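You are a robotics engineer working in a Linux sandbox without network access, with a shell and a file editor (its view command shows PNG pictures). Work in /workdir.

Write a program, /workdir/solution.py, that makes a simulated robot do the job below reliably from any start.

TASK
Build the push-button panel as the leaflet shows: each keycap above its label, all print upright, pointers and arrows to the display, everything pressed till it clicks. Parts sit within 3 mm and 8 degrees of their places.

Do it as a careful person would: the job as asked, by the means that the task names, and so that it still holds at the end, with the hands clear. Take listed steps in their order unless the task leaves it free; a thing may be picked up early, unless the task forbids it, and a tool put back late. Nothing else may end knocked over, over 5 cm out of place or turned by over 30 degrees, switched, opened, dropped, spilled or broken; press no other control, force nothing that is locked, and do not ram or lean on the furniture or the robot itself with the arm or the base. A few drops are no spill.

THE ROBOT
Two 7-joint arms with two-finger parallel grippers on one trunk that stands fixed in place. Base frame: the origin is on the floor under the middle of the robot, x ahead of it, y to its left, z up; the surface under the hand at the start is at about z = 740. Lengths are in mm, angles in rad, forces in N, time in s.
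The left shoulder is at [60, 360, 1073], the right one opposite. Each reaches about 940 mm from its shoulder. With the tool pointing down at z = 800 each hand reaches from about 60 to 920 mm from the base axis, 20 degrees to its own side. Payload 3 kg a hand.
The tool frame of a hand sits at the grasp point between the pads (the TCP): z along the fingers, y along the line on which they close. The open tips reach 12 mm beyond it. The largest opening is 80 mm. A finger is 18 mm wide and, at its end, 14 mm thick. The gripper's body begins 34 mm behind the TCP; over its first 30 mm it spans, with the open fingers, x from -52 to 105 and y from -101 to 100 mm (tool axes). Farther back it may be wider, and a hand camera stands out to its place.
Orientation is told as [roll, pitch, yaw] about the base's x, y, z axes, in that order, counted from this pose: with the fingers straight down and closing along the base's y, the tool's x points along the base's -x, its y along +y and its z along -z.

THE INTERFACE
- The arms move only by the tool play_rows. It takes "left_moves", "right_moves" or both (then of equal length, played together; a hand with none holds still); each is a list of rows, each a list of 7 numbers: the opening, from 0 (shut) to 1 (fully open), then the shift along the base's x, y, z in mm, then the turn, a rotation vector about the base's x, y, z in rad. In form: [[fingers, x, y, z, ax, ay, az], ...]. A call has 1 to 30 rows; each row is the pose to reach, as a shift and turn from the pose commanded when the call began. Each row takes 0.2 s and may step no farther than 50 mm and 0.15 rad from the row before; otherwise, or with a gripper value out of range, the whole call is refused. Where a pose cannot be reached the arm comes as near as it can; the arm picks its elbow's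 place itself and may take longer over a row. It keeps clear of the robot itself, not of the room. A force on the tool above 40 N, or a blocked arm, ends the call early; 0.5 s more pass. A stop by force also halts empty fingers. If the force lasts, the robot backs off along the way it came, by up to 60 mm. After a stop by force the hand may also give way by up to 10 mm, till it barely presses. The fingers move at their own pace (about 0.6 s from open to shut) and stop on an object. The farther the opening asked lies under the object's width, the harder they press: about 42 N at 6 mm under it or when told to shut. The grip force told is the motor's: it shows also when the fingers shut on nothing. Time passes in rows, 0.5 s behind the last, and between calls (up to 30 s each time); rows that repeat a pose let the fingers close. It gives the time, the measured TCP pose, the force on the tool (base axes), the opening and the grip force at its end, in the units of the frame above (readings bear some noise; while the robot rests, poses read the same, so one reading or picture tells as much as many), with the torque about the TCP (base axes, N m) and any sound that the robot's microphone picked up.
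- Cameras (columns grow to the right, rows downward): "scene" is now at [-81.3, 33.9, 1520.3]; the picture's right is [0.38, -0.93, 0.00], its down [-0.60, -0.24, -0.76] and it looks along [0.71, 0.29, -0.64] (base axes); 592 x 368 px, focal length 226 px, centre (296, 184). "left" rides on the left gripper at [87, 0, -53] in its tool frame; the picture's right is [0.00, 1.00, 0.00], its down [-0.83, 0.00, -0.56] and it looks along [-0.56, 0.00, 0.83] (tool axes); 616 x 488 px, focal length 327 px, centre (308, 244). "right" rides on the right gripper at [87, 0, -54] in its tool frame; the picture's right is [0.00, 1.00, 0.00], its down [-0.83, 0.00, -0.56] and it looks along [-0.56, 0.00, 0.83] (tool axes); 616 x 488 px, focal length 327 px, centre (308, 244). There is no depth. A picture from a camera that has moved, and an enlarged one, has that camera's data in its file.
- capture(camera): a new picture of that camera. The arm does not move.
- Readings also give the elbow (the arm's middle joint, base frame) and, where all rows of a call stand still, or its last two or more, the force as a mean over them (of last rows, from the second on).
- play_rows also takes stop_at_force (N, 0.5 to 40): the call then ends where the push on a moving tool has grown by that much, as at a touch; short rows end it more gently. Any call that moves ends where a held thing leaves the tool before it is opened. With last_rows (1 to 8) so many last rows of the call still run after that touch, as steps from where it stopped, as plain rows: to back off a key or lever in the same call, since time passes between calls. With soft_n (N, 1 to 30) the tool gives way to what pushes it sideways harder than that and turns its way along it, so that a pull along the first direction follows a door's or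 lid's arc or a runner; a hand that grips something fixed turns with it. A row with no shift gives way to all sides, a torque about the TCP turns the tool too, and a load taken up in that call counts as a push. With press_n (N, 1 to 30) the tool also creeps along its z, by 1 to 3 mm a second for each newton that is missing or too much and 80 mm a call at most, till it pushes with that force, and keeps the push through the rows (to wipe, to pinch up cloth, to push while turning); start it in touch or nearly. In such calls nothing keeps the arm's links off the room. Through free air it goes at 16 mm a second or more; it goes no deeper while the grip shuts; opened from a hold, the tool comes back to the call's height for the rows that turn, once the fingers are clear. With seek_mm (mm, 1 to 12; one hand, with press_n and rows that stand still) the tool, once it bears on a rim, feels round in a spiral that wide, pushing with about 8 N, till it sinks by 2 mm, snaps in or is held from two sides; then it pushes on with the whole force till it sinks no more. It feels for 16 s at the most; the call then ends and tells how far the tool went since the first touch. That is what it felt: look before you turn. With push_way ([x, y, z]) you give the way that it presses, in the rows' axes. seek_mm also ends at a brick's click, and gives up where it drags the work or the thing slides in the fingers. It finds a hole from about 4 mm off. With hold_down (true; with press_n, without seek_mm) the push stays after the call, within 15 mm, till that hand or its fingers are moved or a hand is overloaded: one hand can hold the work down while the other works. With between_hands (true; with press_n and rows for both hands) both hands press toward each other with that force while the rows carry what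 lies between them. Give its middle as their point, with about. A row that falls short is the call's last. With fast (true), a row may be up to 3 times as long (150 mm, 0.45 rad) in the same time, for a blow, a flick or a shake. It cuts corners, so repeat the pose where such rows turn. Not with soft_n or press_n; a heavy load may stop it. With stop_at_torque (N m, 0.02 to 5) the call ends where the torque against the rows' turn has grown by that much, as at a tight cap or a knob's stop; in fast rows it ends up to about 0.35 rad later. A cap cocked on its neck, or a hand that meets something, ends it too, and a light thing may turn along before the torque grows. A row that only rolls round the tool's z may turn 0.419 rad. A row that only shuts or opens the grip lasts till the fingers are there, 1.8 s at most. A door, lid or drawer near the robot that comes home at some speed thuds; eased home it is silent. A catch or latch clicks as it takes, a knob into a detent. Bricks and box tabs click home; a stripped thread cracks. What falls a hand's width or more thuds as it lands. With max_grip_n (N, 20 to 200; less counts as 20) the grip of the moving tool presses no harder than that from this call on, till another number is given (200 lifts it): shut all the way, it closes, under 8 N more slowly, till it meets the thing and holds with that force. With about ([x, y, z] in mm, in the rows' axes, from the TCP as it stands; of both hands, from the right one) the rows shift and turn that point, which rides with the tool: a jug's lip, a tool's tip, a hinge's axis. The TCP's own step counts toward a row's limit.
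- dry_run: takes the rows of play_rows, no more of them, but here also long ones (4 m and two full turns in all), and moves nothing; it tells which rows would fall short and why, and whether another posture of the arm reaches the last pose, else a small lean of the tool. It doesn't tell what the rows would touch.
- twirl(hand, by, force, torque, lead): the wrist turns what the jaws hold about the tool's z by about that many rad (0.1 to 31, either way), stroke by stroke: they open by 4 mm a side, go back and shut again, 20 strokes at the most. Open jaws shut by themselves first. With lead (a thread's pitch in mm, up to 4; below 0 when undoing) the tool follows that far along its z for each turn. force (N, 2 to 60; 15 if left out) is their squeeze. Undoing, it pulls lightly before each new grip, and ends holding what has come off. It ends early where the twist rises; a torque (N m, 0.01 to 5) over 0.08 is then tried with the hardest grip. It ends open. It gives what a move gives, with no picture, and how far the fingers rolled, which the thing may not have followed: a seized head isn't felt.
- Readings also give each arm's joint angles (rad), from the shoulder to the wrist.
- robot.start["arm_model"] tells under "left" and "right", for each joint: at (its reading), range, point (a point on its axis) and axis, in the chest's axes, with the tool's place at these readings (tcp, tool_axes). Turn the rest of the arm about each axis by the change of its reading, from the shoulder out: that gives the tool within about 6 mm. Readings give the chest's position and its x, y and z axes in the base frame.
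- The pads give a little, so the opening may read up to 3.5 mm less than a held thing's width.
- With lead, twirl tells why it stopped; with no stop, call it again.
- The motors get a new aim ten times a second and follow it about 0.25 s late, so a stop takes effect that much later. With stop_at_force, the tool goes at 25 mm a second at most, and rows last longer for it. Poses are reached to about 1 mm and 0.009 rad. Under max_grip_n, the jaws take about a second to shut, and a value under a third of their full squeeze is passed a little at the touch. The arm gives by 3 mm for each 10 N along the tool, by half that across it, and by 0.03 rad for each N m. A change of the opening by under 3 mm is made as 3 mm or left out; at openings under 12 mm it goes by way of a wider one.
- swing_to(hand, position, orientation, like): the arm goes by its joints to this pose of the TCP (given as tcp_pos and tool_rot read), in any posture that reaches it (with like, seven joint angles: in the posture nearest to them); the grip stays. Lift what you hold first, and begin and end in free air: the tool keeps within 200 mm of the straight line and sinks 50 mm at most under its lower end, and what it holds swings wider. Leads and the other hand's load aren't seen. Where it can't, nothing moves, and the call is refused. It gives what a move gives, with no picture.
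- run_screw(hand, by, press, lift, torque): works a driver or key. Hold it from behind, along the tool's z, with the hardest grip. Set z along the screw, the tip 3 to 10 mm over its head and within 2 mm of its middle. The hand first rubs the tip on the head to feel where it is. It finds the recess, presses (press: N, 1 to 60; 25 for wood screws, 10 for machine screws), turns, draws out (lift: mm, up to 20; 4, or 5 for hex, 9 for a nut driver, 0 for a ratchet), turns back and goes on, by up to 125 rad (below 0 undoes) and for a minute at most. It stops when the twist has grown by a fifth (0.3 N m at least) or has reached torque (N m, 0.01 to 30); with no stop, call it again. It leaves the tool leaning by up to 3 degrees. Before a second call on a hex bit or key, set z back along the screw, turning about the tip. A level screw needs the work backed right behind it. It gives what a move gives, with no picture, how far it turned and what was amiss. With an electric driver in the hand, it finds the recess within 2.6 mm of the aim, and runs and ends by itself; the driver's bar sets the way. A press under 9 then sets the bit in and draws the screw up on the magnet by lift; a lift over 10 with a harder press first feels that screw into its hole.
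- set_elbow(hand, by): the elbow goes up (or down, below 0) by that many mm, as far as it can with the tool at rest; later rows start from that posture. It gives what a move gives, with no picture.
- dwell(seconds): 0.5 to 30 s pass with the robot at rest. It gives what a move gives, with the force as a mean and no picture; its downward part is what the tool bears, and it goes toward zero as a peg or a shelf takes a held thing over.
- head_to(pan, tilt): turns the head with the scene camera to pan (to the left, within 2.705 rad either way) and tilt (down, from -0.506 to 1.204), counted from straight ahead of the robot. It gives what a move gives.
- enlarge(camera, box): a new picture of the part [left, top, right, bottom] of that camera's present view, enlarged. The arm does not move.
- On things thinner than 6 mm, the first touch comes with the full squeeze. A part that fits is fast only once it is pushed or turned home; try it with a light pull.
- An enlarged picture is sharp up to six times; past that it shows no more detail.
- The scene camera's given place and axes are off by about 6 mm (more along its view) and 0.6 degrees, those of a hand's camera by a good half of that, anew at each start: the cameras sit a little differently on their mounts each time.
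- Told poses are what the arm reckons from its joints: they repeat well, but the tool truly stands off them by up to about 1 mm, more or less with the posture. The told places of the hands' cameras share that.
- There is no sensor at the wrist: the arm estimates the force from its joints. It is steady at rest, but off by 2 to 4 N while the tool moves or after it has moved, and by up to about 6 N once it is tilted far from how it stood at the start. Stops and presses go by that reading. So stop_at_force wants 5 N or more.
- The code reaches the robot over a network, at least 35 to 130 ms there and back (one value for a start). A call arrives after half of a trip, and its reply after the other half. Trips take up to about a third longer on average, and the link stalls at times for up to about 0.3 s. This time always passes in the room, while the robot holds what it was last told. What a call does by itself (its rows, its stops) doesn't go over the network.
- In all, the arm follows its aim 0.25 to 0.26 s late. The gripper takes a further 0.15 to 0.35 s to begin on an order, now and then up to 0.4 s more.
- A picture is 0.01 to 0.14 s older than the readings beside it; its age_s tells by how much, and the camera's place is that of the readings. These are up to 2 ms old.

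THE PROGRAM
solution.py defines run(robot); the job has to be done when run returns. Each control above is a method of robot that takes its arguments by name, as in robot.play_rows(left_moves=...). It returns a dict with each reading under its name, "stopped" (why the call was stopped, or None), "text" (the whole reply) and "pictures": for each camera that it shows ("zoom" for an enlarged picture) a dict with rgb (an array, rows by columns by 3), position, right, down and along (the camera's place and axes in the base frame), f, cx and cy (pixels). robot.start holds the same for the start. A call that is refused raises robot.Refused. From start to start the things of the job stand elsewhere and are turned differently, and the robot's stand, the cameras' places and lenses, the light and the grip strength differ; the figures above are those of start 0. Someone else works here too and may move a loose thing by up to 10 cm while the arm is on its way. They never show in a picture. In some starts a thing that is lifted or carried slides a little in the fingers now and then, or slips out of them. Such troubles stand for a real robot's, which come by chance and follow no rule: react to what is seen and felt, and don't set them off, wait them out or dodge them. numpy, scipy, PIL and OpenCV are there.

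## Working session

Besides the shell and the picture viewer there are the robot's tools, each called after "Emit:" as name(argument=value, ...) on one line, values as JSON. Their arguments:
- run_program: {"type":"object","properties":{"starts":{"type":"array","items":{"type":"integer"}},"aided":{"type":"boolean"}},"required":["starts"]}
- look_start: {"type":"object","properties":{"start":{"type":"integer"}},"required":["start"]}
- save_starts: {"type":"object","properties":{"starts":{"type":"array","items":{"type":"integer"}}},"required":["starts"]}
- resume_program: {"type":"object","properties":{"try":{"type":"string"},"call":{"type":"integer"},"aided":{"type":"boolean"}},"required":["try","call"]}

Start 0 reads:
time: 0.0
left_tcp_pos: [570.7, 326.6, 1004.8]
left_tool_rot: [0.002, 0.0, 0.0]
left_force: [0.0, 0.0, 0.0]
left_torque: [0.0, 0.0, 0.0]
left_gripper_width: 80.0
left_gripper_force: 0.2
left_joint angles: [0.063, -0.026, 0.003, 2.283, -0.002, 0.885, 0.066]
left_elbow: [134.2, 354.8, 1390.9]
right_tcp_pos: [532.9, -135.4, 1012.8]
right_tool_rot: [0.0, 0.0, 0.0]
right_force: [0.0, 0.0, 0.0]
right_torque: [0.0, 0.0, 0.0]
right_gripper_width: 80.0
right_gripper_force: 0.1
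right_joint angles: [0.339, -0.003, 0.105, 2.232, 0.0, 0.913, 0.443]
right_elbow: [133.0, -325.2, 1388.9]
chest position: [-0.1, 0.1, 1073.1]
chest axes: [[1.0, 0.0004, 0.0], [-0.0004, 1.0, 0.0], [0.0, 0.0, 1.0]]
head pan, tilt: [0.389, 0.7]
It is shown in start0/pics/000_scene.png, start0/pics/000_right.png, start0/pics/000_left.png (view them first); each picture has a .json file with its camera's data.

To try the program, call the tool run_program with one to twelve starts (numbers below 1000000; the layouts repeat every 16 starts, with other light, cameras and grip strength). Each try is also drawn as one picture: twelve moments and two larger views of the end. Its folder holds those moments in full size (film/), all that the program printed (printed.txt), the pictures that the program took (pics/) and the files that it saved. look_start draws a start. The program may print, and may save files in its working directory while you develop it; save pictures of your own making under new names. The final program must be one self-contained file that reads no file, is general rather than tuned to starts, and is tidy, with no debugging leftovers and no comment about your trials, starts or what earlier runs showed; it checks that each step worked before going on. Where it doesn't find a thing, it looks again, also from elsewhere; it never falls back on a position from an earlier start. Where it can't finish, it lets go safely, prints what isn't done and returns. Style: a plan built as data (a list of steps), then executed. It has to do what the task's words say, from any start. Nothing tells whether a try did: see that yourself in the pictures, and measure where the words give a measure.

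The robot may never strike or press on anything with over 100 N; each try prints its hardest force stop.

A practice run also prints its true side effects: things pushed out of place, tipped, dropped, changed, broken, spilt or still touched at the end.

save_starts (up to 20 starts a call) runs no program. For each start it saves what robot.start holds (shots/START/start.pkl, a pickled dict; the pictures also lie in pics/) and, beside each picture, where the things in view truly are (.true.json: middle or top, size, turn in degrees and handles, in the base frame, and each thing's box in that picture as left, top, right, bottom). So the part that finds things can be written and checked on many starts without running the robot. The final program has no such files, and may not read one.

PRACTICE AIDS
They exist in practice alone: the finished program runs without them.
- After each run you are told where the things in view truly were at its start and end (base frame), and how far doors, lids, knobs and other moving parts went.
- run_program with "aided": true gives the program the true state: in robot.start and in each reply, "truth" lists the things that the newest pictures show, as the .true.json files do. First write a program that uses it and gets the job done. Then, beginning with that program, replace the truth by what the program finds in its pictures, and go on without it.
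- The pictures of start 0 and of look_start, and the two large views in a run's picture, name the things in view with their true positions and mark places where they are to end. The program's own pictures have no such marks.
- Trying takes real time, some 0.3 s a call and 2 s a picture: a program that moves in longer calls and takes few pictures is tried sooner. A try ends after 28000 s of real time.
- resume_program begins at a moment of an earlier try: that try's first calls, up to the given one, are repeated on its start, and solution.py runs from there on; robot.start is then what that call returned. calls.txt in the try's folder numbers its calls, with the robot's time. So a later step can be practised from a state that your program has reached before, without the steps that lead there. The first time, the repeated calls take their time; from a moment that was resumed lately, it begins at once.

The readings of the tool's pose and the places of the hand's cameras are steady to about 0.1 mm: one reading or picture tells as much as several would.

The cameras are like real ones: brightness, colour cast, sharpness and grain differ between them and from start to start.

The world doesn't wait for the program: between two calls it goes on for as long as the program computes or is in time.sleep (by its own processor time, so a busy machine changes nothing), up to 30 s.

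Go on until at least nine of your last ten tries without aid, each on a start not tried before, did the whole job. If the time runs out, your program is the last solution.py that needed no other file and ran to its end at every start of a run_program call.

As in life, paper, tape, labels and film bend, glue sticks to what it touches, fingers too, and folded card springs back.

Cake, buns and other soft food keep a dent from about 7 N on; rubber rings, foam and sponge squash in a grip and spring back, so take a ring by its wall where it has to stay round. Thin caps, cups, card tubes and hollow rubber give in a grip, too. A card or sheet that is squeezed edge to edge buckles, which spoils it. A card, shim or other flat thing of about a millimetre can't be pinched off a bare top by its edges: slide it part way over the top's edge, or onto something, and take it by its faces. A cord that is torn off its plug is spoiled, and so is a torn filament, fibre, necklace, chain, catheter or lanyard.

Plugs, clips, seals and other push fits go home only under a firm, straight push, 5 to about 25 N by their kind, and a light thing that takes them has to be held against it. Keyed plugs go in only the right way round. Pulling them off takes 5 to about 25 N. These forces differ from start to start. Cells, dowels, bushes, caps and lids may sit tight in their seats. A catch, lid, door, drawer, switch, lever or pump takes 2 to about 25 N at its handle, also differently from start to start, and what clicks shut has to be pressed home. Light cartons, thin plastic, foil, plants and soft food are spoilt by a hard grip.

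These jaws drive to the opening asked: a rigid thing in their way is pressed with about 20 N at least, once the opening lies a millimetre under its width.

```bash
cd /workdir; ls -laR . | head -50; cat start0/pics/*.json; nproc; free -g; python3 -V; pip list 2>/dev/null
```

```text
.:
total 16
drwxr-xr-x  4 agent agent 4096 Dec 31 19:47 .
drwxr-xr-x 22 root  root  4096 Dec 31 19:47 ..
drwxr-xr-x  2 agent agent 4096 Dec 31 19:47 pics
drwxr-xr-x  3 agent agent 4096 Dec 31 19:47 start0

./pics:
total 8
drwxr-xr-x 2 agent agent 4096 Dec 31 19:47 .
drwxr-xr-x 4 agent agent 4096 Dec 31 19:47 ..

./start0:
total 12
drwxr-xr-x 3 agent agent 4096 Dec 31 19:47 .
drwxr-xr-x 4 agent agent 4096 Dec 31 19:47 ..
drwxr-xr-x 2 agent agent 4096 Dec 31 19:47 pics

./start0/pics:
total 1172
drwxr-xr-x 2 agent agent   4096 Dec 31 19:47 .
drwxr-xr-x 3 agent agent   4096 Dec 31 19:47 ..
-rw-r--r-- 1 agent agent    193 Jan  1  1970 000_left.json
-rw-r--r-- 1 agent agent 401385 Jan  1  1970 000_left.png
-rw-r--r-- 1 agent agent    195 Jan  1  1970 000_right.json
-rw-r--r-- 1 agent agent 418989 Jan  1  1970 000_right.png
-rw-r--r-- 1 agent agent    195 Jan  1  1970 000_scene.json
-rw-r--r-- 1 agent agent 352357 Jan  1  1970 000_scene.png
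{"position": [484.1, 327.1, 1058.3], "right": [0.0006, 1.0, 0.0013], "down": [0.8255, -0.0011, 0.5644], "along": [0.5644, 0.0007, -0.8256], "f": 326.6, "cx": 308.0, "cy": 244.0, "age_s": 0.051}{"position": [447.5, -135.4, 1066.4], "right": [0.0009, 1.0, 0.0002], "down": [0.8259, -0.0009, 0.5638], "along": [0.5638, -0.0003, -0.8259], "f": 326.6, "cx": 308.0, "cy": 244.0, "age_s": 0.027}{"position": [-81.3, 33.9, 1520.3], "right": [0.3797, -0.9251, 0.0], "down": [-0.5964, -0.2448, -0.7645], "along": [0.7072, 0.2903, -0.6447], "f": 225.7, "cx": 296.0, "cy": 184.0, "age_s": 0.028}2
               total        used        free      shared  buff/cache   available
Mem:               3           0           3           0           0           3
Swap:              0           0           0
Python 3.13.15
```

View /workdir/start0/pics/000_scene.png

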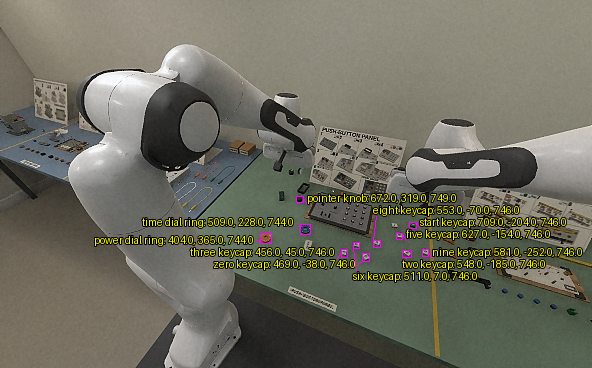

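View /workdir/start0/pics/000_right.png

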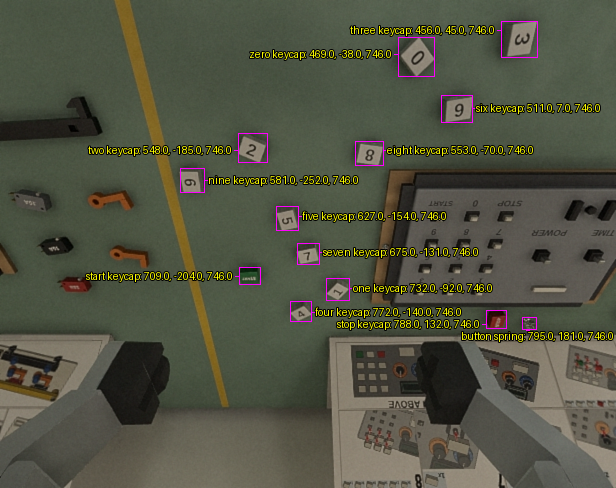

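View /workdir/start0/pics/000_left.png

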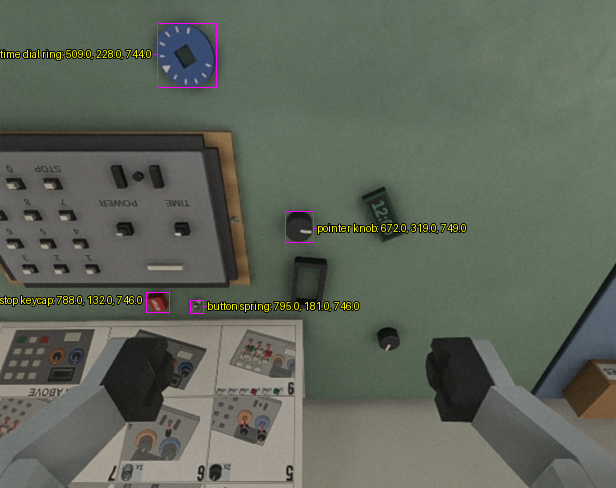

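Emit:
save_starts(starts=[0,1,2,3,4,5,6,7,8,9,10,11,12,13,14,15])

```text
shots/0: start.pkl, pics/000_scene.true.json, pics/000_right.true.json, pics/000_left.true.json
shots/1: start.pkl, pics/000_scene.true.json, pics/000_right.true.json, pics/000_left.true.json
shots/2: start.pkl, pics/000_scene.true.json, pics/000_right.true.json, pics/000_left.true.json
shots/3: start.pkl, pics/000_scene.true.json, pics/000_right.true.json, pics/000_left.true.json
shots/4: start.pkl, pics/000_scene.true.json, pics/000_right.true.json, pics/000_left.true.json
shots/5: start.pkl, pics/000_scene.true.json, pics/000_right.true.json, pics/000_left.true.json
shots/6: start.pkl, pics/000_scene.true.json, pics/000_right.true.json, pics/000_left.true.json
shots/7: start.pkl, pics/000_scene.true.json, pics/000_right.true.json, pics/000_left.true.json
shots/8: start.pkl, pics/000_scene.true.json, pics/000_right.true.json, pics/000_left.true.json
shots/9: start.pkl, pics/000_scene.true.json, pics/000_right.true.json, pics/000_left.true.json
shots/10: start.pkl, pics/000_scene.true.json, pics/000_right.true.json, pics/000_left.true.json
shots/11: start.pkl, pics/000_scene.true.json, pics/000_right.true.json, pics/000_left.true.json
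shots/12: start.pkl, pics/000_scene.true.json, pics/000_right.true.json, pics/000_left.true.json
shots/13: start.pkl, pics/000_scene.true.json, pics/000_right.true.json, pics/000_left.true.json
shots/14: start.pkl, pics/000_scene.true.json, pics/000_right.true.json, pics/000_left.true.json
shots/15: start.pkl, pics/000_scene.true.json, pics/000_right.true.json, pics/000_left.true.json
```

Emit:
look_start(start=1)

```text
time: 0.0
left_tcp_pos: [602.6, 334.0, 1070.0]
left_tool_rot: [0.0, 0.0, 0.0]
left_force: [0.0, 0.0, 0.0]
left_torque: [0.0, 0.0, 0.0]
left_gripper_width: 80.1
left_gripper_force: 0.1
left_joint angles: [0.044, -0.01, 0.005, 2.084, 0.0, 1.068, 0.047]
left_elbow: [138.9, 356.1, 1389.9]
right_tcp_pos: [540.8, -215.3, 1014.7]
right_tool_rot: [0.0, 0.0, 0.002]
right_force: [0.0, 0.0, 0.0]
right_torque: [0.0, 0.0, 0.0]
right_gripper_width: 80.1
right_gripper_force: 0.1
right_joint angles: [0.206, -0.068, 0.086, 2.304, 0.007, 0.906, 0.284]
right_elbow: [118.0, -341.0, 1394.1]
chest position: [0.2, -0.0, 1072.8]
chest axes: [[1.0, 0.0004, 0.0], [-0.0004, 1.0, 0.0], [0.0, 0.0, 1.0]]
head pan, tilt: [0.042, 0.82]
pictures: runs/002_start1/pics/000_scene.png, runs/002_start1/pics/000_right.png, runs/002_start1/pics/000_left.png
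```

```bash
cd /workdir; ls -R shots/0; cat shots/0/pics/000_scene.true.json; echo; cat shots/0/pics/000_left.true.json; python3 -c "
import pickle
s=pickle.load(open('shots/0/start.pkl','rb'))
for k,v in s.items():
    if k!='pictures': print(k, v)
print({k:{a:(b if a!='rgb' else b.shape) for a,b in v.items()} for k,v in s['pictures'].items()})
import cv2, scipy, numpy, PIL; print(cv2.__version__, scipy.__version__, numpy.__version__, PIL.__version__)
"
```

```text
shots/0:
pics
start.pkl

shots/0/pics:
000_left.json
000_left.png
000_left.true.json
000_right.json
000_right.png
000_right.true.json
000_scene.json
000_scene.png
000_scene.true.json
{"time_s": 0.0, "things": [{"name": "time dial ring", "centre": [509.0, 228.0, 744.0], "size": [46.0, 46.0, 8.0], "yaw": -154.0, "tilt": 0, "foot_top_z": [740.0, 748.0], "box": [300, 224, 310, 234]}, {"name": "power dial ring", "centre": [404.0, 365.0, 744.0], "size": [46.0, 46.0, 8.0], "yaw": -127.0, "tilt": 0, "foot_top_z": [740.0, 748.0], "box": [260, 233, 271, 243]}, {"name": "button spring", "centre": [795.0, 181.0, 746.0], "size": [13.0, 13.0, 12.0], "yaw": -156.0, "tilt": 0, "foot_top_z": [740.0, 752.0]}, {"name": "seven keycap", "centre": [675.0, -131.0, 746.0], "size": [23.0, 19.0, 12.0], "yaw": 104.0, "tilt": 0, "foot_top_z": [740.0, 752.0]}, {"name": "start keycap", "centre": [709.0, -204.0, 746.0], "size": [23.0, 19.0, 12.0], "yaw": -88.0, "tilt": 0, "foot_top_z": [740.0, 752.0], "box": [409, 222, 416, 228]}, {"name": "two keycap", "centre": [548.0, -185.0, 746.0], "size": [23.0, 19.0, 12.0], "yaw": 66.0, "tilt": 0, "foot_top_z": [740.0, 752.0], "box": [402, 250, 411, 257]}, {"name": "four keycap", "centre": [772.0, -140.0, 746.0], "size": [23.0, 19.0, 12.0], "yaw": 125.0, "tilt": 0, "foot_top_z": [740.0, 752.0]}, {"name":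 "nine keycap", "centre": [581.0, -252.0, 746.0], "size": [23.0, 19.0, 12.0], "yaw": 178.0, "tilt": 0, "foot_top_z": [740.0, 752.0], "box": [422, 249, 428, 256]}, {"name": "zero keycap", "centre": [469.0, -38.0, 746.0], "size": [23.0, 19.0, 12.0], "yaw": -134.0, "tilt": 0, "foot_top_z": [740.0, 752.0], "box": [362, 253, 369, 261]}, {"name": "stop keycap", "centre": [788.0, 132.0, 746.0], "size": [23.0, 19.0, 12.0], "yaw": -174.0, "tilt": 0, "foot_top_z": [740.0, 752.0]}, {"name": "one keycap", "centre": [732.0, -92.0, 746.0], "size": [23.0, 19.0, 12.0], "yaw": 145.0, "tilt": 0, "foot_top_z": [740.0, 752.0]}, {"name": "six keycap", "centre": [511.0, 7.0, 746.0], "size": [23.0, 19.0, 12.0], "yaw": -81.0, "tilt": 0, "foot_top_z": [740.0, 752.0], "box": [353, 242, 359, 248]}, {"name": "three keycap", "centre": [456.0, 45.0, 746.0], "size": [23.0, 19.0, 12.0], "yaw": 7.0, "tilt": 0, "foot_top_z": [740.0, 752.0], "box": [341, 249, 347, 257]}, {"name": "eight keycap", "centre": [553.0, -70.0, 746.0], "size": [23.0, 19.0, 12.0], "yaw": -98.0, "tilt": 0, "foot_top_z": [740.0, 752.0], "box": [373, 240, 380, 247]}, {"name": "five keycap", "centre": [627.0, -154.0, 746.0], "size": [23.0, 19.0, 12.0], "yaw": 13.0, "tilt": 0, "foot_top_z": [740.0, 752.0], "box": [396, 233, 402, 239]}, {"name": "pointer knob", "centre": [672.0, 319.0, 749.0], "size": [30.0, 30.0, 18.0], "yaw": -5.0, "tilt": 0, "foot_top_z": [740.0, 758.0], "box": [296, 196, 303, 202]}]}
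{"time_s": 0.0, "things": [{"name": "time dial ring", "centre": [509.0, 228.0, 744.0], "size": [46.0, 46.0, 8.0], "yaw": -154.0, "tilt": 0, "foot_top_z": [740.0, 748.0], "box": [157, 23, 216, 87]}, {"name": "power dial ring", "centre": [404.0, 365.0, 744.0], "size": [46.0, 46.0, 8.0], "yaw": -127.0, "tilt": 0, "foot_top_z": [740.0, 748.0]}, {"name": "button spring", "centre": [795.0, 181.0, 746.0], "size": [13.0, 13.0, 12.0], "yaw": -156.0, "tilt": 0, "foot_top_z": [740.0, 752.0], "box": [190, 300, 203, 313]}, {"name": "seven keycap", "centre": [675.0, -131.0, 746.0], "size": [23.0, 19.0, 12.0], "yaw": 104.0, "tilt": 0, "foot_top_z": [740.0, 752.0]}, {"name": "start keycap", "centre": [709.0, -204.0, 746.0], "size": [23.0, 19.0, 12.0], "yaw": -88.0, "tilt": 0, "foot_top_z": [740.0, 752.0]}, {"name": "two keycap", "centre": [548.0, -185.0, 746.0], "size": [23.0, 19.0, 12.0], "yaw": 66.0, "tilt": 0, "foot_top_z": [740.0, 752.0]}, {"name": "four keycap", "centre": [772.0, -140.0, 746.0], "size": [23.0, 19.0, 12.0], "yaw": 125.0, "tilt": 0, "foot_top_z": [740.0, 752.0]}, {"name": "nine keycap", "centre": [581.0, -252.0, 746.0], "size": [23.0, 19.0, 12.0], "yaw": 178.0, "tilt": 0, "foot_top_z": [740.0, 752.0]}, {"name": "zero keycap", "centre": [469.0, -38.0, 746.0], "size": [23.0, 19.0, 12.0], "yaw": -134.0, "tilt": 0, "foot_top_z": [740.0, 752.0]}, {"name": "stop keycap", "centre": [788.0, 132.0, 746.0], "size": [23.0, 19.0, 12.0], "yaw": -174.0, "tilt": 0, "foot_top_z": [740.0, 752.0], "box": [146, 292, 169, 312]}, {"name": "one keycap", "centre": [732.0, -92.0, 746.0], "size": [23.0, 19.0, 12.0], "yaw": 145.0, "tilt": 0, "foot_top_z": [740.0, 752.0]}, {"name": "six keycap", "centre": [511.0, 7.0, 746.0], "size": [23.0, 19.0, 12.0], "yaw": -81.0, "tilt": 0, "foot_top_z": [740.0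, 752.0]}, {"name": "three keycap", "centre": [456.0, 45.0, 746.0], "size": [23.0, 19.0, 12.0], "yaw": 7.0, "tilt": 0, "foot_top_z": [740.0, 752.0]}, {"name": "eight keycap", "centre": [553.0, -70.0, 746.0], "size": [23.0, 19.0, 12.0], "yaw": -98.0, "tilt": 0, "foot_top_z": [740.0, 752.0]}, {"name": "five keycap", "centre": [627.0, -154.0, 746.0], "size": [23.0, 19.0, 12.0], "yaw": 13.0, "tilt": 0, "foot_top_z": [740.0, 752.0]}, {"name": "pointer knob", "centre": [672.0, 319.0, 749.0], "size": [30.0, 30.0, 18.0], "yaw": -5.0, "tilt": 0, "foot_top_z": [740.0, 758.0], "box": [285, 211, 313, 242]}]}stopped None
text time: 0.0
left_tcp_pos: [570.7, 326.6, 1004.8]
left_tool_rot: [0.002, 0.0, 0.0]
left_force: [0.0, 0.0, 0.0]
left_torque: [0.0, 0.0, 0.0]
left_gripper_width: 80.0
left_gripper_force: 0.2
left_joint angles: [0.063, -0.026, 0.003, 2.283, -0.002, 0.885, 0.066]
left_elbow: [134.2, 354.8, 1390.9]
right_tcp_pos: [532.9, -135.4, 1012.8]
right_tool_rot: [0.0, 0.0, 0.0]
right_force: [0.0, 0.0, 0.0]
right_torque: [0.0, 0.0, 0.0]
right_gripper_width: 80.0
right_gripper_force: 0.1
right_joint angles: [0.339, -0.003, 0.105, 2.232, 0.0, 0.913, 0.443]
right_elbow: [133.0, -325.2, 1388.9]
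chest position: [-0.1, 0.1, 1073.1]
chest axes: [[1.0, 0.0004, 0.0], [-0.0004, 1.0, 0.0], [0.0, 0.0, 1.0]]
head pan, tilt: [0.389, 0.7]
time 0.0
left_tcp_pos [570.7, 326.6, 1004.8]
left_tool_rot [0.002, 0.0, 0.0]
left_force [0.0, 0.0, 0.0]
left_torque [0.0, 0.0, 0.0]
left_gripper_width 80.0
left_gripper_force 0.2
left_joint angles [0.063, -0.026, 0.003, 2.283, -0.002, 0.885, 0.066]
left_elbow [134.2, 354.8, 1390.9]
right_tcp_pos [532.9, -135.4, 1012.8]
right_tool_rot [0.0, 0.0, 0.0]
right_force [0.0, 0.0, 0.0]
right_torque [0.0, 0.0, 0.0]
right_gripper_width 80.0
right_gripper_force 0.1
right_joint angles [0.339, -0.003, 0.105, 2.232, 0.0, 0.913, 0.443]
right_elbow [133.0, -325.2, 1388.9]
chest position [-0.1, 0.1, 1073.1]
chest axes [[1.0, 0.0004, 0.0], [-0.0004, 1.0, 0.0], [0.0, 0.0, 1.0]]
head pan, tilt [0.389, 0.7]
arm_model {'left': {'at': [0.06196, -0.02548, 0.00384, 2.28219, -0.00122, 0.88418, 0.06685], 'range': [[-2.86234, 2.86234], [-1.72788, 1.72788], [-2.86234, 2.86234], [0.10472, 3.03687], [-2.86234, 2.86234], [-0.57596, 3.12414], [-3.64774, 2.07694]], 'point': [[60.0, 360.0, 0.0], [60.0, 360.0, 0.0], [52.0, 360.5, 315.9], [134.3, 355.1, 318.0], [482.9, 332.1, 138.6], [482.9, 332.1, 138.6], [570.8, 326.4, 31.7]], 'axis': [[0.0, 0.0, -1.0], [0.0619, 0.9981, 0.0], [0.0254, -0.0016, -0.9997], [0.0657, 0.9978, 0.0001], [-0.7721, 0.0508, 0.6334], [0.0665, 0.9978, 0.0011], [-0.0007, -0.001, 1.0]], 'slides': [False, False, False, False, False, False, False], 'tcp': [570.9, 326.5, -68.3], 'tool_axes': [[-1.0, -0.0003, -0.0007], [-0.0003, 1.0, 0.001], [0.0007, 0.001, -1.0]]}, 'right': {'at': [0.3379, -0.00401, 0.10542, 2.23245, 0.00052, 0.91333, 0.44279], 'range': [[-2.86234, 2.86234], [-1.72788, 1.72788], [-2.86234, 2.86234], [0.10472, 3.03687], [-2.86234, 2.86234],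 [-0.57596, 3.12414], [-3.64774, 2.07694]], 'point': [[60.0, -360.0, 0.0], [60.0, -360.0, 0.0], [58.8, -360.4, 316.0], [133.3, -325.0, 316.3], [453.5, -173.1, 146.9], [453.5, -173.1, 146.9], [532.9, -135.4, 39.8]], 'axis': [[0.0, 0.0, 1.0], [-0.3314, 0.9435, 0.0], [-0.0037, -0.0013, 1.0], [-0.4289, 0.9034, -0.0004], [0.715, 0.3392, -0.6113], [-0.4286, 0.9035, -0.0001], [-0.0002, -0.0002, -1.0]], 'slides': [False, False, False, False, False, False, False], 'tcp': [532.9, -135.4, -60.2], 'tool_axes': [[-1.0, -0.0002, 0.0002], [-0.0002, 1.0, -0.0002], [-0.0002, -0.0002, -1.0]]}}
{'scene': {'position': array([ -81.3,   33.9, 1520.3]), 'right': array([ 0.3797, -0.9251,  0.    ]), 'down': array([-0.5964, -0.2448, -0.7645]), 'along': array([ 0.7072,  0.2903, -0.6447]), 'f': 225.7, 'cx': 296.0, 'cy': 184.0, 'age_s': 0.028, 'rgb': (368, 592, 3)}, 'right': {'position': array([ 447.5, -135.4, 1066.4]), 'right': array([9.e-04, 1.e+00, 2.e-04]), 'down': array([ 0.8259, -0.0009,  0.5638]), 'along': array([ 5.638e-01, -3.000e-04, -8.259e-01]), 'f': 326.6, 'cx': 308.0, 'cy': 244.0, 'age_s': 0.027, 'rgb': (488, 616, 3)}, 'left': {'position': array([ 484.1,  327.1, 1058.3]), 'right': array([6.0e-04, 1.0e+00, 1.3e-03]), 'down': array([ 0.8255, -0.0011,  0.5644]), 'along': array([ 5.644e-01,  7.000e-04, -8.256e-01]), 'f': 326.6, 'cx': 308.0, 'cy': 244.0, 'age_s': 0.051, 'rgb': (488, 616, 3)}}
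4.12.0 1.16.1 2.3.5 12.3.0
```

View /workdir/runs/002_start1/pics/000_scene.png

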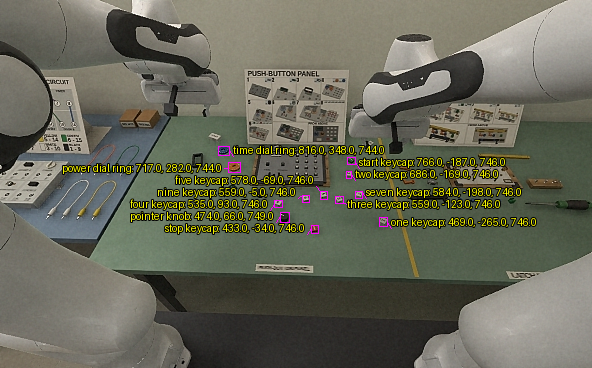

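```bash
cd /workdir; python3 -c "
import json,pickle
for s in range(16):
    T={}
    for c in ['scene','left','right']:
        d=json.load(open(f'shots/{s}/pics/000_{c}.true.json'))
        for t in d['things']:
            T.setdefault((t['name'],tuple(t['centre'])),t)
    st=pickle.load(open(f'shots/{s}/start.pkl','rb'))
    print(s, len(T), st['left_tcp_pos'], st['right_tcp_pos'], st['head pan, tilt'], [ (k,round(v['f'])) for k,v in st['pictures'].items()])
    print('   ', '; '.join(f\"{t['name'].replace(' keycap','')} {t['centre'][0]:.0f},{t['centre'][1]:.0f},{t['centre'][2]:.0f} y{t['yaw']:.0f} t{t['tilt']}\" for t in T.values()))
"
python3 -c "
import cv2, numpy as np, pickle
ims=[pickle.load(open(f'/workdir/shots/{s}/start.pkl','rb'))['pictures']['scene']['rgb'] for s in range(16)]
print([i.shape for i in ims])
for k in range(2):
  rows=[np.hstack(ims[k*8+2*i:k*8+2*i+2]) for i in range(4)]
  cv2.imwrite(f'/workdir/pics/scenes{k}.png', np.vstack(rows)[:,:,::-1])
"
```

```text
0 16 [570.7, 326.6, 1004.8] [532.9, -135.4, 1012.8] [0.389, 0.7] [('scene', 226), ('right', 327), ('left', 327)]
    time dial ring 509,228,744 y-154 t0; power dial ring 404,365,744 y-127 t0; button spring 795,181,746 y-156 t0; seven 675,-131,746 y104 t0; start 709,-204,746 y-88 t0; two 548,-185,746 y66 t0; four 772,-140,746 y125 t0; nine 581,-252,746 y178 t0; zero 469,-38,746 y-134 t0; stop 788,132,746 y-174 t0; one 732,-92,746 y145 t0; six 511,7,746 y-81 t0; three 456,45,746 y7 t0; eight 553,-70,746 y-98 t0; five 627,-154,746 y13 t0; pointer knob 672,319,749 y-5 t0
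1 16 [602.6, 334.0, 1070.0] [540.8, -215.3, 1014.7] [0.042, 0.82] [('scene', 277), ('right', 327), ('left', 327)]
    time dial ring 816,348,744 y43 t0; power dial ring 717,282,744 y-147 t0; button spring 809,252,746 y64 t0; seven 584,-198,746 y158 t0; start 766,-187,746 y-136 t0; two 686,-169,746 y175 t0; four 535,93,746 y67 t0; nine 559,-5,746 y16 t0; zero 832,119,746 y-158 t0; stop 433,-34,746 y-167 t0; one 469,-265,746 y148 t0; six 813,-144,746 y90 t0; three 559,-123,746 y-155 t0; eight 875,-281,746 y135 t0; five 578,-69,746 y-165 t0; pointer knob 474,66,749 y-19 t0
2 16 [472.6, 230.2, 1090.7] [648.1, -113.6, 1079.0] [0.024, 0.855] [('scene', 237), ('right', 327), ('left', 327)]
    time dial ring 447,369,744 y-128 t0; power dial ring 768,387,744 y65 t0; button spring 444,183,746 y122 t0; seven 521,18,746 y5 t0; start 441,-74,746 y79 t0; two 784,-133,746 y-117 t0; four 580,-52,746 y105 t0; nine 834,-226,746 y-70 t0; zero 502,-205,746 y-100 t0; stop 789,-376,746 y-9 t0; one 483,-122,746 y82 t0; six 689,-201,746 y150 t0; three 462,-18,746 y-158 t0; eight 545,-227,746 y127 t0; five 772,-319,746 y-29 t0; pointer knob 927,398,749 y-132 t0
3 16 [569.3, 106.4, 1001.5] [554.0, -417.7, 994.0] [-0.003, 0.801] [('scene', 276), ('right', 327), ('left', 327)]
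    time dial ring 524,-168,744 y128 t0; power dial ring 816,348,744 y-100 t0; button spring 639,371,746 y-110 t0; seven 554,-88,746 y7 t0; start 730,-388,746 y21 t0; two 776,-237,746 y74 t0; four 586,33,746 y-22 t0; nine 891,-313,746 y152 t0; zero 671,-234,746 y-158 t0; stop 562,-319,746 y81 t0; one 595,-28,746 y-47 t0; six 616,-244,746 y-50 t0; three 736,-318,746 y171 t0; eight 691,-310,746 y-32 t0; five 501,-311,746 y-79 t0; pointer knob 576,307,749 y-144 t0
4 16 [564.2, 285.3, 1001.8] [495.6, -167.4, 1062.1] [-0.065, 0.82] [('scene', 230), ('right', 327), ('left', 327)]
    time dial ring 880,339,744 y-156 t0; power dial ring 519,192,744 y-66 t0; button spring 753,185,746 y35 t0; seven 554,-275,746 y33 t0; start 440,29,746 y78 t0; two 649,-385,746 y-148 t0; four 705,-221,746 y-115 t0; nine 392,-345,746 y-78 t0; zero 873,-272,746 y52 t0; stop 502,-1,746 y44 t0; one 597,-176,746 y175 t0; six 779,-192,746 y-67 t0; three 750,-288,746 y-13 t0; eight 639,-257,746 y-120 t0; five 588,-322,746 y89 t0; pointer knob 783,-20,749 y-75 t0
5 16 [541.9, 328.5, 1078.2] [524.4, -207.7, 1038.3] [0.178, 0.845] [('scene', 303), ('right', 327), ('left', 327)]
    time dial ring 757,338,744 y117 t0; power dial ring 557,502,744 y114 t0; button spring 884,339,746 y-53 t0; seven 624,-123,746 y-27 t0; start 625,-210,746 y-4 t0; two 680,-82,746 y12 t0; four 570,-292,746 y-75 t0; nine 498,-121,746 y50 t0; zero 462,44,746 y171 t0; stop 563,-139,746 y-164 t0; one 458,-174,746 y58 t0; six 721,-274,746 y-140 t0; three 792,-160,746 y173 t0; eight 423,-106,746 y82 t0; five 541,83,746 y-69 t0; pointer knob 468,251,749 y-19 t0
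6 16 [558.2, 144.4, 1041.7] [543.2, -280.1, 1090.5] [-0.026, 0.826] [('scene', 220), ('right', 327), ('left', 327)]
    time dial ring 537,64,744 y31 t0; power dial ring 843,290,744 y-72 t0; button spring 814,183,746 y78 t0; seven 498,-232,746 y132 t0; start 736,-295,746 y-149 t0; two 620,-336,746 y-8 t0; four 546,-347,746 y-60 t0; nine 498,-360,746 y128 t0; zero 438,-184,746 y-82 t0; stop 787,-334,746 y-63 t0; one 643,-234,746 y56 t0; six 543,-73,746 y-165 t0; three 817,-191,746 y-159 t0; eight 797,-284,746 y170 t0; five 492,-24,746 y-2 t0; pointer knob 611,370,749 y155 t0
7 16 [513.9, 213.9, 1016.2] [611.7, -226.0, 1081.0] [0.079, 0.864] [('scene', 285), ('right', 327), ('left', 327)]
    time dial ring 476,93,744 y-24 t0; power dial ring 670,266,744 y110 t0; seven 455,-252,746 y169 t0; start 530,-72,746 y113 t0; two 608,-243,746 y-144 t0; four 672,-210,746 y128 t0; nine 837,-369,746 y177 t0; zero 438,-165,746 y8 t0; stop 778,-333,746 y130 t0; one 627,-169,746 y-149 t0; six 699,-356,746 y154 t0; three 681,-288,746 y-73 t0; eight 556,-380,746 y-6 t0; five 755,-290,746 y-164 t0; pointer knob 740,193,749 y-116 t0; pointer knob 555,270,749 y7 t0
8 16 [643.2, 134.3, 1009.8] [494.8, -327.1, 1052.2] [0.01, 0.86] [('scene', 275), ('right', 327), ('left', 327)]
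    time dial ring 427,-74,744 y173 t0; power dial ring 648,173,744 y25 t0; seven 492,-27,746 y-49 t0; start 743,-334,746 y48 t0; two 510,-192,746 y-144 t0; four 577,-336,746 y-11 t0; nine 547,47,746 y22 t0; zero 529,-308,746 y72 t0; stop 783,-272,746 y-26 t0; one 729,-425,746 y58 t0; six 711,-264,746 y-66 t0; three 773,-215,746 y82 t0; eight 509,-237,746 y-103 t0; five 782,-160,746 y-143 t0; pointer knob 639,291,749 y7 t0; pointer knob 530,257,749 y-58 t0
9 16 [480.7, 65.0, 1011.8] [508.0, -359.6, 1075.9] [-0.098, 0.833] [('scene', 297), ('right', 327), ('left', 327)]
    time dial ring 564,125,744 y75 t0; power dial ring 890,193,744 y82 t0; button spring 741,230,746 y-144 t0; seven 588,-227,746 y178 t0; start 771,-414,746 y-12 t0; two 474,-249,746 y18 t0; four 657,-467,746 y100 t0; nine 841,-83,746 y21 t0; zero 489,-122,746 y-150 t0; stop 675,-358,746 y-98 t0; one 578,-134,746 y-123 t0; six 443,-191,746 y104 t0; three 543,-379,746 y-122 t0; eight 544,-218,746 y-161 t0; five 846,-411,746 y180 t0; pointer knob 571,18,749 y-111 t0
10 16 [540.5, 134.7, 1082.5] [513.4, -317.2, 1061.9] [-0.138, 0.871] [('scene', 282), ('right', 327), ('left', 327)]
    time dial ring 527,65,744 y53 t0; power dial ring 684,196,744 y-92 t0; button spring 745,186,746 y-113 t0; seven 636,-275,746 y-145 t0; start 840,-332,746 y-86 t0; two 569,-325,746 y121 t0; four 765,-358,746 y139 t0; nine 494,-165,746 y152 t0; zero 653,-229,746 y119 t0; stop 829,-38,746 y62 t0; one 547,-185,746 y49 t0; six 541,-85,746 y60 t0; three 774,-237,746 y-13 t0; eight 577,-387,746 y-173 t0; five 718,-325,746 y70 t0; pointer knob 564,260,749 y-40 t0
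11 16 [656.0, 115.1, 989.4] [456.3, -361.7, 1000.8] [-0.047, 0.848] [('scene', 262), ('right', 327), ('left', 327)]
    time dial ring 586,169,744 y-81 t0; power dial ring 451,247,744 y-139 t0; button spring 564,222,746 y91 t0; seven 424,-118,746 y177 t0; start 787,-265,746 y-130 t0; two 879,-299,746 y-44 t0; four 741,-401,746 y-76 t0; nine 553,-237,746 y59 t0; zero 798,-464,746 y-36 t0; stop 442,-316,746 y131 t0; one 589,-375,746 y-158 t0; six 541,-426,746 y88 t0; three 666,-404,746 y47 t0; eight 741,-270,746 y-21 t0; five 782,-172,746 y-26 t0; pointer knob 508,74,749 y98 t0
12 16 [594.9, 195.9, 1074.5] [436.9, -290.1, 996.6] [-0.051, 0.873] [('scene', 236), ('right', 327), ('left', 327)]
    time dial ring 436,-10,744 y-111 t0; power dial ring 678,317,744 y-130 t0; button spring 523,209,746 y17 t0; seven 478,-156,746 y-1 t0; start 519,-253,746 y-125 t0; two 624,-301,746 y121 t0; four 784,-164,746 y164 t0; nine 533,-365,746 y-3 t0; zero 642,-206,746 y165 t0; stop 532,-49,746 y148 t0; one 773,-369,746 y-53 t0; six 859,-278,746 y-10 t0; three 643,-378,746 y-93 t0; eight 590,-242,746 y53 t0; five 684,-388,746 y165 t0; pointer knob 430,281,749 y-75 t0
13 16 [527.0, 144.2, 1041.9] [521.7, -338.2, 1021.1] [-0.079, 0.838] [('scene', 242), ('right', 327), ('left', 327)]
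    time dial ring 704,299,744 y-91 t0; power dial ring 459,21,744 y38 t0; button spring 640,310,746 y-104 t0; seven 400,-231,746 y-42 t0; start 665,-382,746 y-106 t0; two 580,-278,746 y-56 t0; four 674,-308,746 y55 t0; nine 853,-346,746 y-158 t0; zero 754,-307,746 y-52 t0; stop 460,-176,746 y174 t0; one 762,-358,746 y-162 t0; six 504,-141,746 y163 t0; three 625,-265,746 y23 t0; eight 576,-423,746 y116 t0; five 505,-381,746 y-99 t0; pointer knob 440,303,749 y160 t0
14 16 [581.6, 255.8, 987.5] [519.7, -184.0, 1067.2] [0.161, 0.846] [('scene', 254), ('right', 327), ('left', 327)]
    time dial ring 506,148,744 y-96 t0; power dial ring 680,295,744 y115 t0; seven 720,-88,746 y-59 t0; start 594,-89,746 y-149 t0; two 484,-137,746 y105 t0; four 767,-280,746 y-12 t0; nine 584,-132,746 y-160 t0; zero 704,-228,746 y-40 t0; stop 643,-158,746 y174 t0; one 533,30,746 y-150 t0; six 826,-185,746 y-23 t0; three 586,-175,746 y-24 t0; eight 604,-229,746 y143 t0; five 695,-145,746 y-111 t0; pointer knob 451,217,749 y-141 t0; pointer knob 809,385,749 y-152 t0
15 16 [564.9, 302.5, 1032.5] [543.9, -207.8, 1001.3] [0.061, 0.88] [('scene', 306), ('right', 327), ('left', 327)]
    time dial ring 389,270,744 y50 t0; power dial ring 487,246,744 y95 t0; button spring 548,192,746 y31 t0; seven 482,33,746 y-110 t0; start 721,-191,746 y-30 t0; two 674,-235,746 y-59 t0; four 509,103,746 y56 t0; nine 407,-14,746 y-55 t0; zero 775,-291,746 y-150 t0; stop 459,184,746 y-31 t0; one 714,-85,746 y95 t0; six 618,-132,746 y-74 t0; three 541,-15,746 y-165 t0; eight 767,-99,746 y54 t0; five 485,-131,746 y63 t0; pointer knob 588,348,749 y81 t0
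[(368, 592, 3), (368, 592, 3), (368, 592, 3), (368, 592, 3), (368, 592, 3), (368, 592, 3), (368, 592, 3), (368, 592, 3), (368, 592, 3), (368, 592, 3), (368, 592, 3), (368, 592, 3), (368, 592, 3), (368, 592, 3), (368, 592, 3), (368, 592, 3)]
```

View /workdir/pics/scenes0.png

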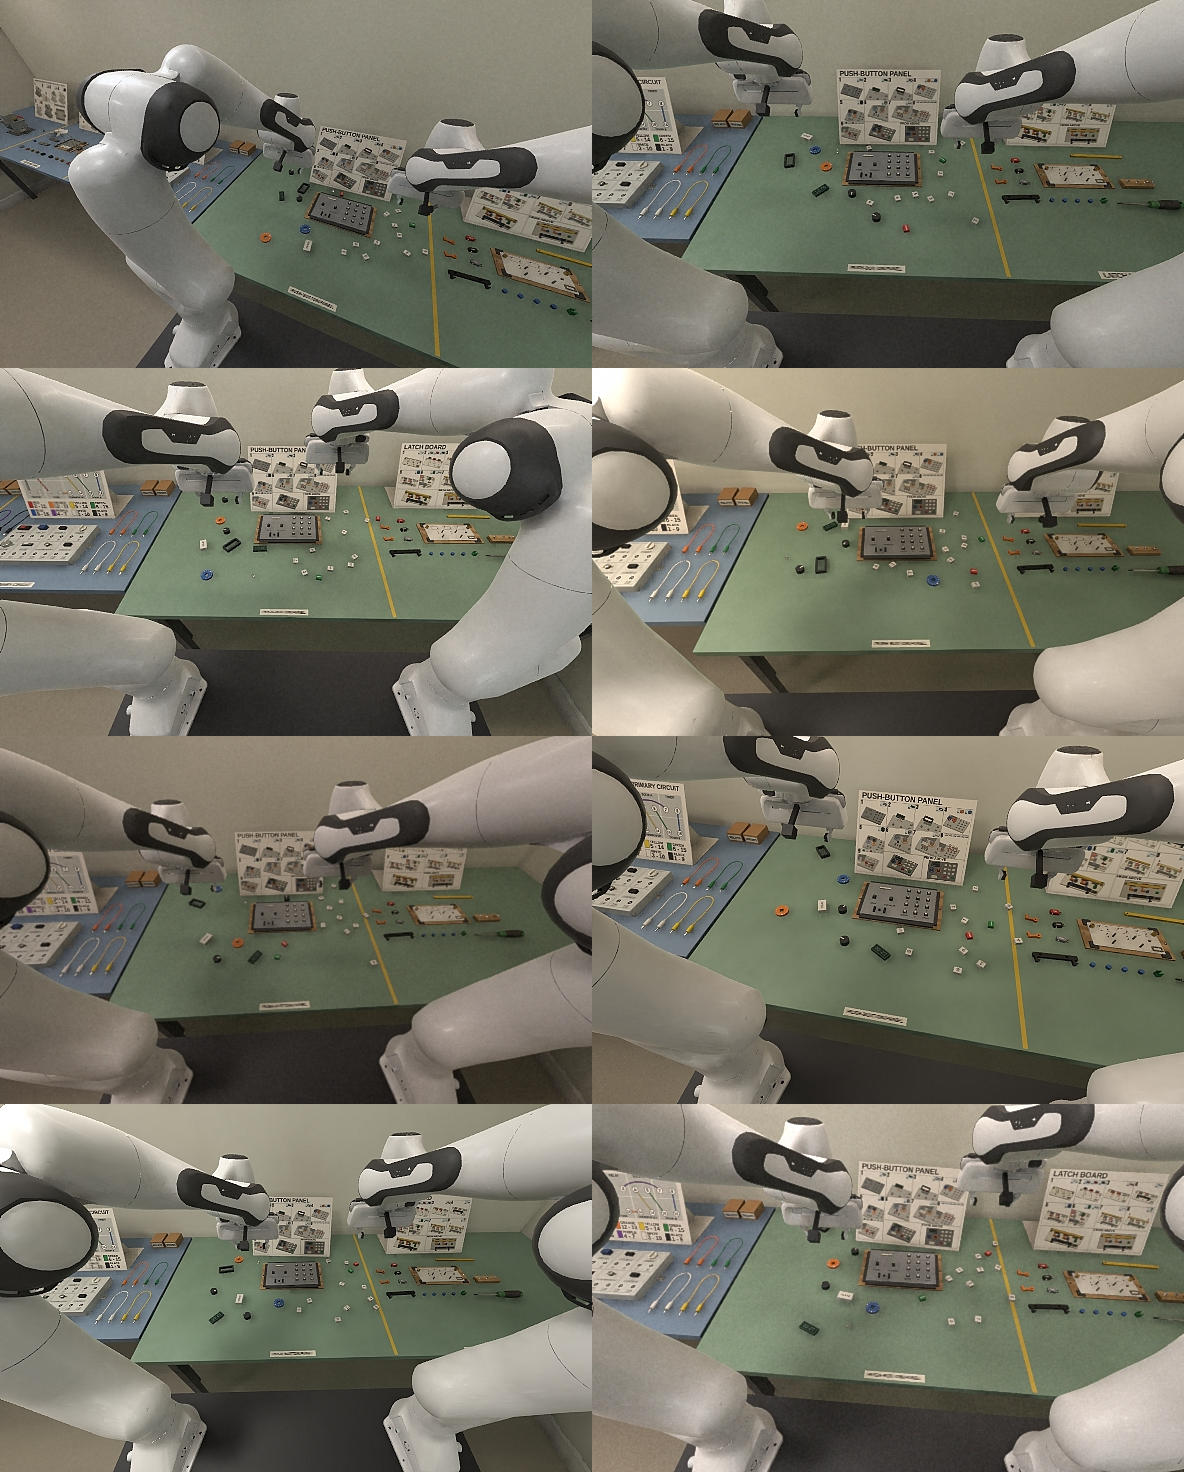

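```bash
cd /workdir; cat > solution.py <<'EOF'
import numpy as np
def run(robot):
    r = robot.enlarge(camera="scene", box=[240, 64, 352, 150])
    print(r["text"]); print({k:(v if k!='rgb' else v.shape) for k,v in r["pictures"]["zoom"].items()})
    r = robot.enlarge(camera="scene", box=[240, 140, 340, 200])
    r = robot.enlarge(camera="scene", box=[180, 110, 280, 210])
    r = robot.capture(camera="left")
    print(r["text"])
    print(r.keys())
EOF
```

```text
(no output)
```

Emit:
run_program(starts=[1], aided=true)

```text
start 1: the program ran to its end; ended at 0 s after 4 calls; force stops 0; side effects: none; picture: runs/003_start1/film.png
truly, at the start (base frame, mm): time dial ring middle [816.0, 348.0, 744.0], turned 43.0 degrees; power dial ring middle [717.0, 282.0, 744.0], turned -147.0 degrees; button spring middle [809.0, 252.0, 746.0], turned 64.0 degrees; seven keycap middle [584.0, -198.0, 746.0], turned 158.0 degrees; start keycap middle [766.0, -187.0, 746.0], turned -136.0 degrees; two keycap middle [686.0, -169.0, 746.0], turned 175.0 degrees; four keycap middle [535.0, 93.0, 746.0], turned 67.0 degrees; nine keycap middle [559.0, -5.0, 746.0], turned 16.0 degrees; zero keycap middle [832.0, 119.0, 746.0], turned -158.0 degrees; stop keycap middle [433.0, -34.0, 746.0], turned -167.0 degrees; one keycap middle [469.0, -265.0, 746.0], turned 148.0 degrees; six keycap middle [813.0, -144.0, 746.0], turned 90.0 degrees; three keycap middle [559.0, -123.0, 746.0], turned -155.0 degrees; eight keycap middle [875.0, -281.0, 746.0], turned 135.0 degrees; five keycap middle [578.0, -69.0, 746.0], turned -165.0 degrees; pointer knob middle [474.0, 66.0, 749.0], turned -19.0 degrees
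truly, at the end (base frame, mm): time dial ring middle [816.0, 348.0, 744.0], turned 43.0 degrees; power dial ring middle [717.0, 282.0, 744.0], turned -147.0 degrees; button spring middle [809.0, 252.0, 746.0], turned 64.0 degrees; seven keycap middle [584.0, -198.0, 746.0], turned 158.0 degrees; start keycap middle [766.0, -187.0, 746.0], turned -136.0 degrees; two keycap middle [686.0, -169.0, 746.0], turned 175.0 degrees; four keycap middle [535.0, 93.0, 746.0], turned 67.0 degrees; nine keycap middle [559.0, -5.0, 746.0], turned 16.0 degrees; zero keycap middle [832.0, 119.0, 746.0], turned -158.0 degrees; stop keycap middle [433.0, -34.0, 746.0], turned -167.0 degrees; one keycap middle [469.0, -265.0, 746.0], turned 148.0 degrees; six keycap middle [813.0, -144.0, 746.0], turned 90.0 degrees; three keycap middle [559.0, -123.0, 746.0], turned -155.0 degrees; eight keycap middle [875.0, -281.0, 746.0], turned 135.0 degrees; five keycap middle [578.0, -69.0, 746.0], turned -165.0 degrees; pointer knob middle [474.0, 66.0, 749.0], turned -19.0 degrees
4.28 times; it has an f, cx and cy of its own
{'position': array([ -80.3,    3.5, 1510. ]), 'right': array([ 0.042 , -0.9991,  0.    ]), 'down': array([-0.7302, -0.0307, -0.6826]), 'along': array([ 0.682 ,  0.0286, -0.7308]), 'f': 1183.4, 'cx': 296.0, 'cy': 513.5, 'age_s': 0.08, 'rgb': (368, 592, 3)}
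taken
dict_keys(['stopped', 'text', 'taken', 'truth', 'pictures'])
```

```bash
cd /workdir; ls -R runs/003_start1; cat runs/003_start1/calls.txt; python3 -c "
import cv2,glob
for f in sorted(glob.glob('runs/003_start1/pics/*zoom*.png')):
    im=cv2.imread(f); print(f, im.shape)
f=sorted(glob.glob('runs/003_start1/pics/*zoom*.png'))[0]
cv2.imwrite('pics/a.png', cv2.resize(cv2.imread(f),None,fx=2.5,fy=2.5,interpolation=cv2.INTER_CUBIC))
"
```

```text
runs/003_start1:
calls.txt
film
film.png
pics
printed.txt
solution.py

runs/003_start1/film:
00_0s.png
01_0s.png
02_0s.png
03_0s.png
04_0s.png
05_0s.png
06_0s.png
07_0s.png
08_0s.png
09_0s.png
10_0s.png
11_0s.png

runs/003_start1/pics:
000_left.json
000_left.png
000_right.json
000_right.png
000_scene.json
000_scene.png
001_zoom.json
001_zoom.png
002_zoom.json
002_zoom.png
003_zoom.json
003_zoom.png
004_left.json
004_left.png
1 0.1 s enlarge
2 0.1 s enlarge
3 0.2 s enlarge
4 0.2 s capture
runs/003_start1/pics/001_zoom.png (368, 592, 3)
runs/003_start1/pics/002_zoom.png (368, 592, 3)
runs/003_start1/pics/003_zoom.png (368, 592, 3)
```

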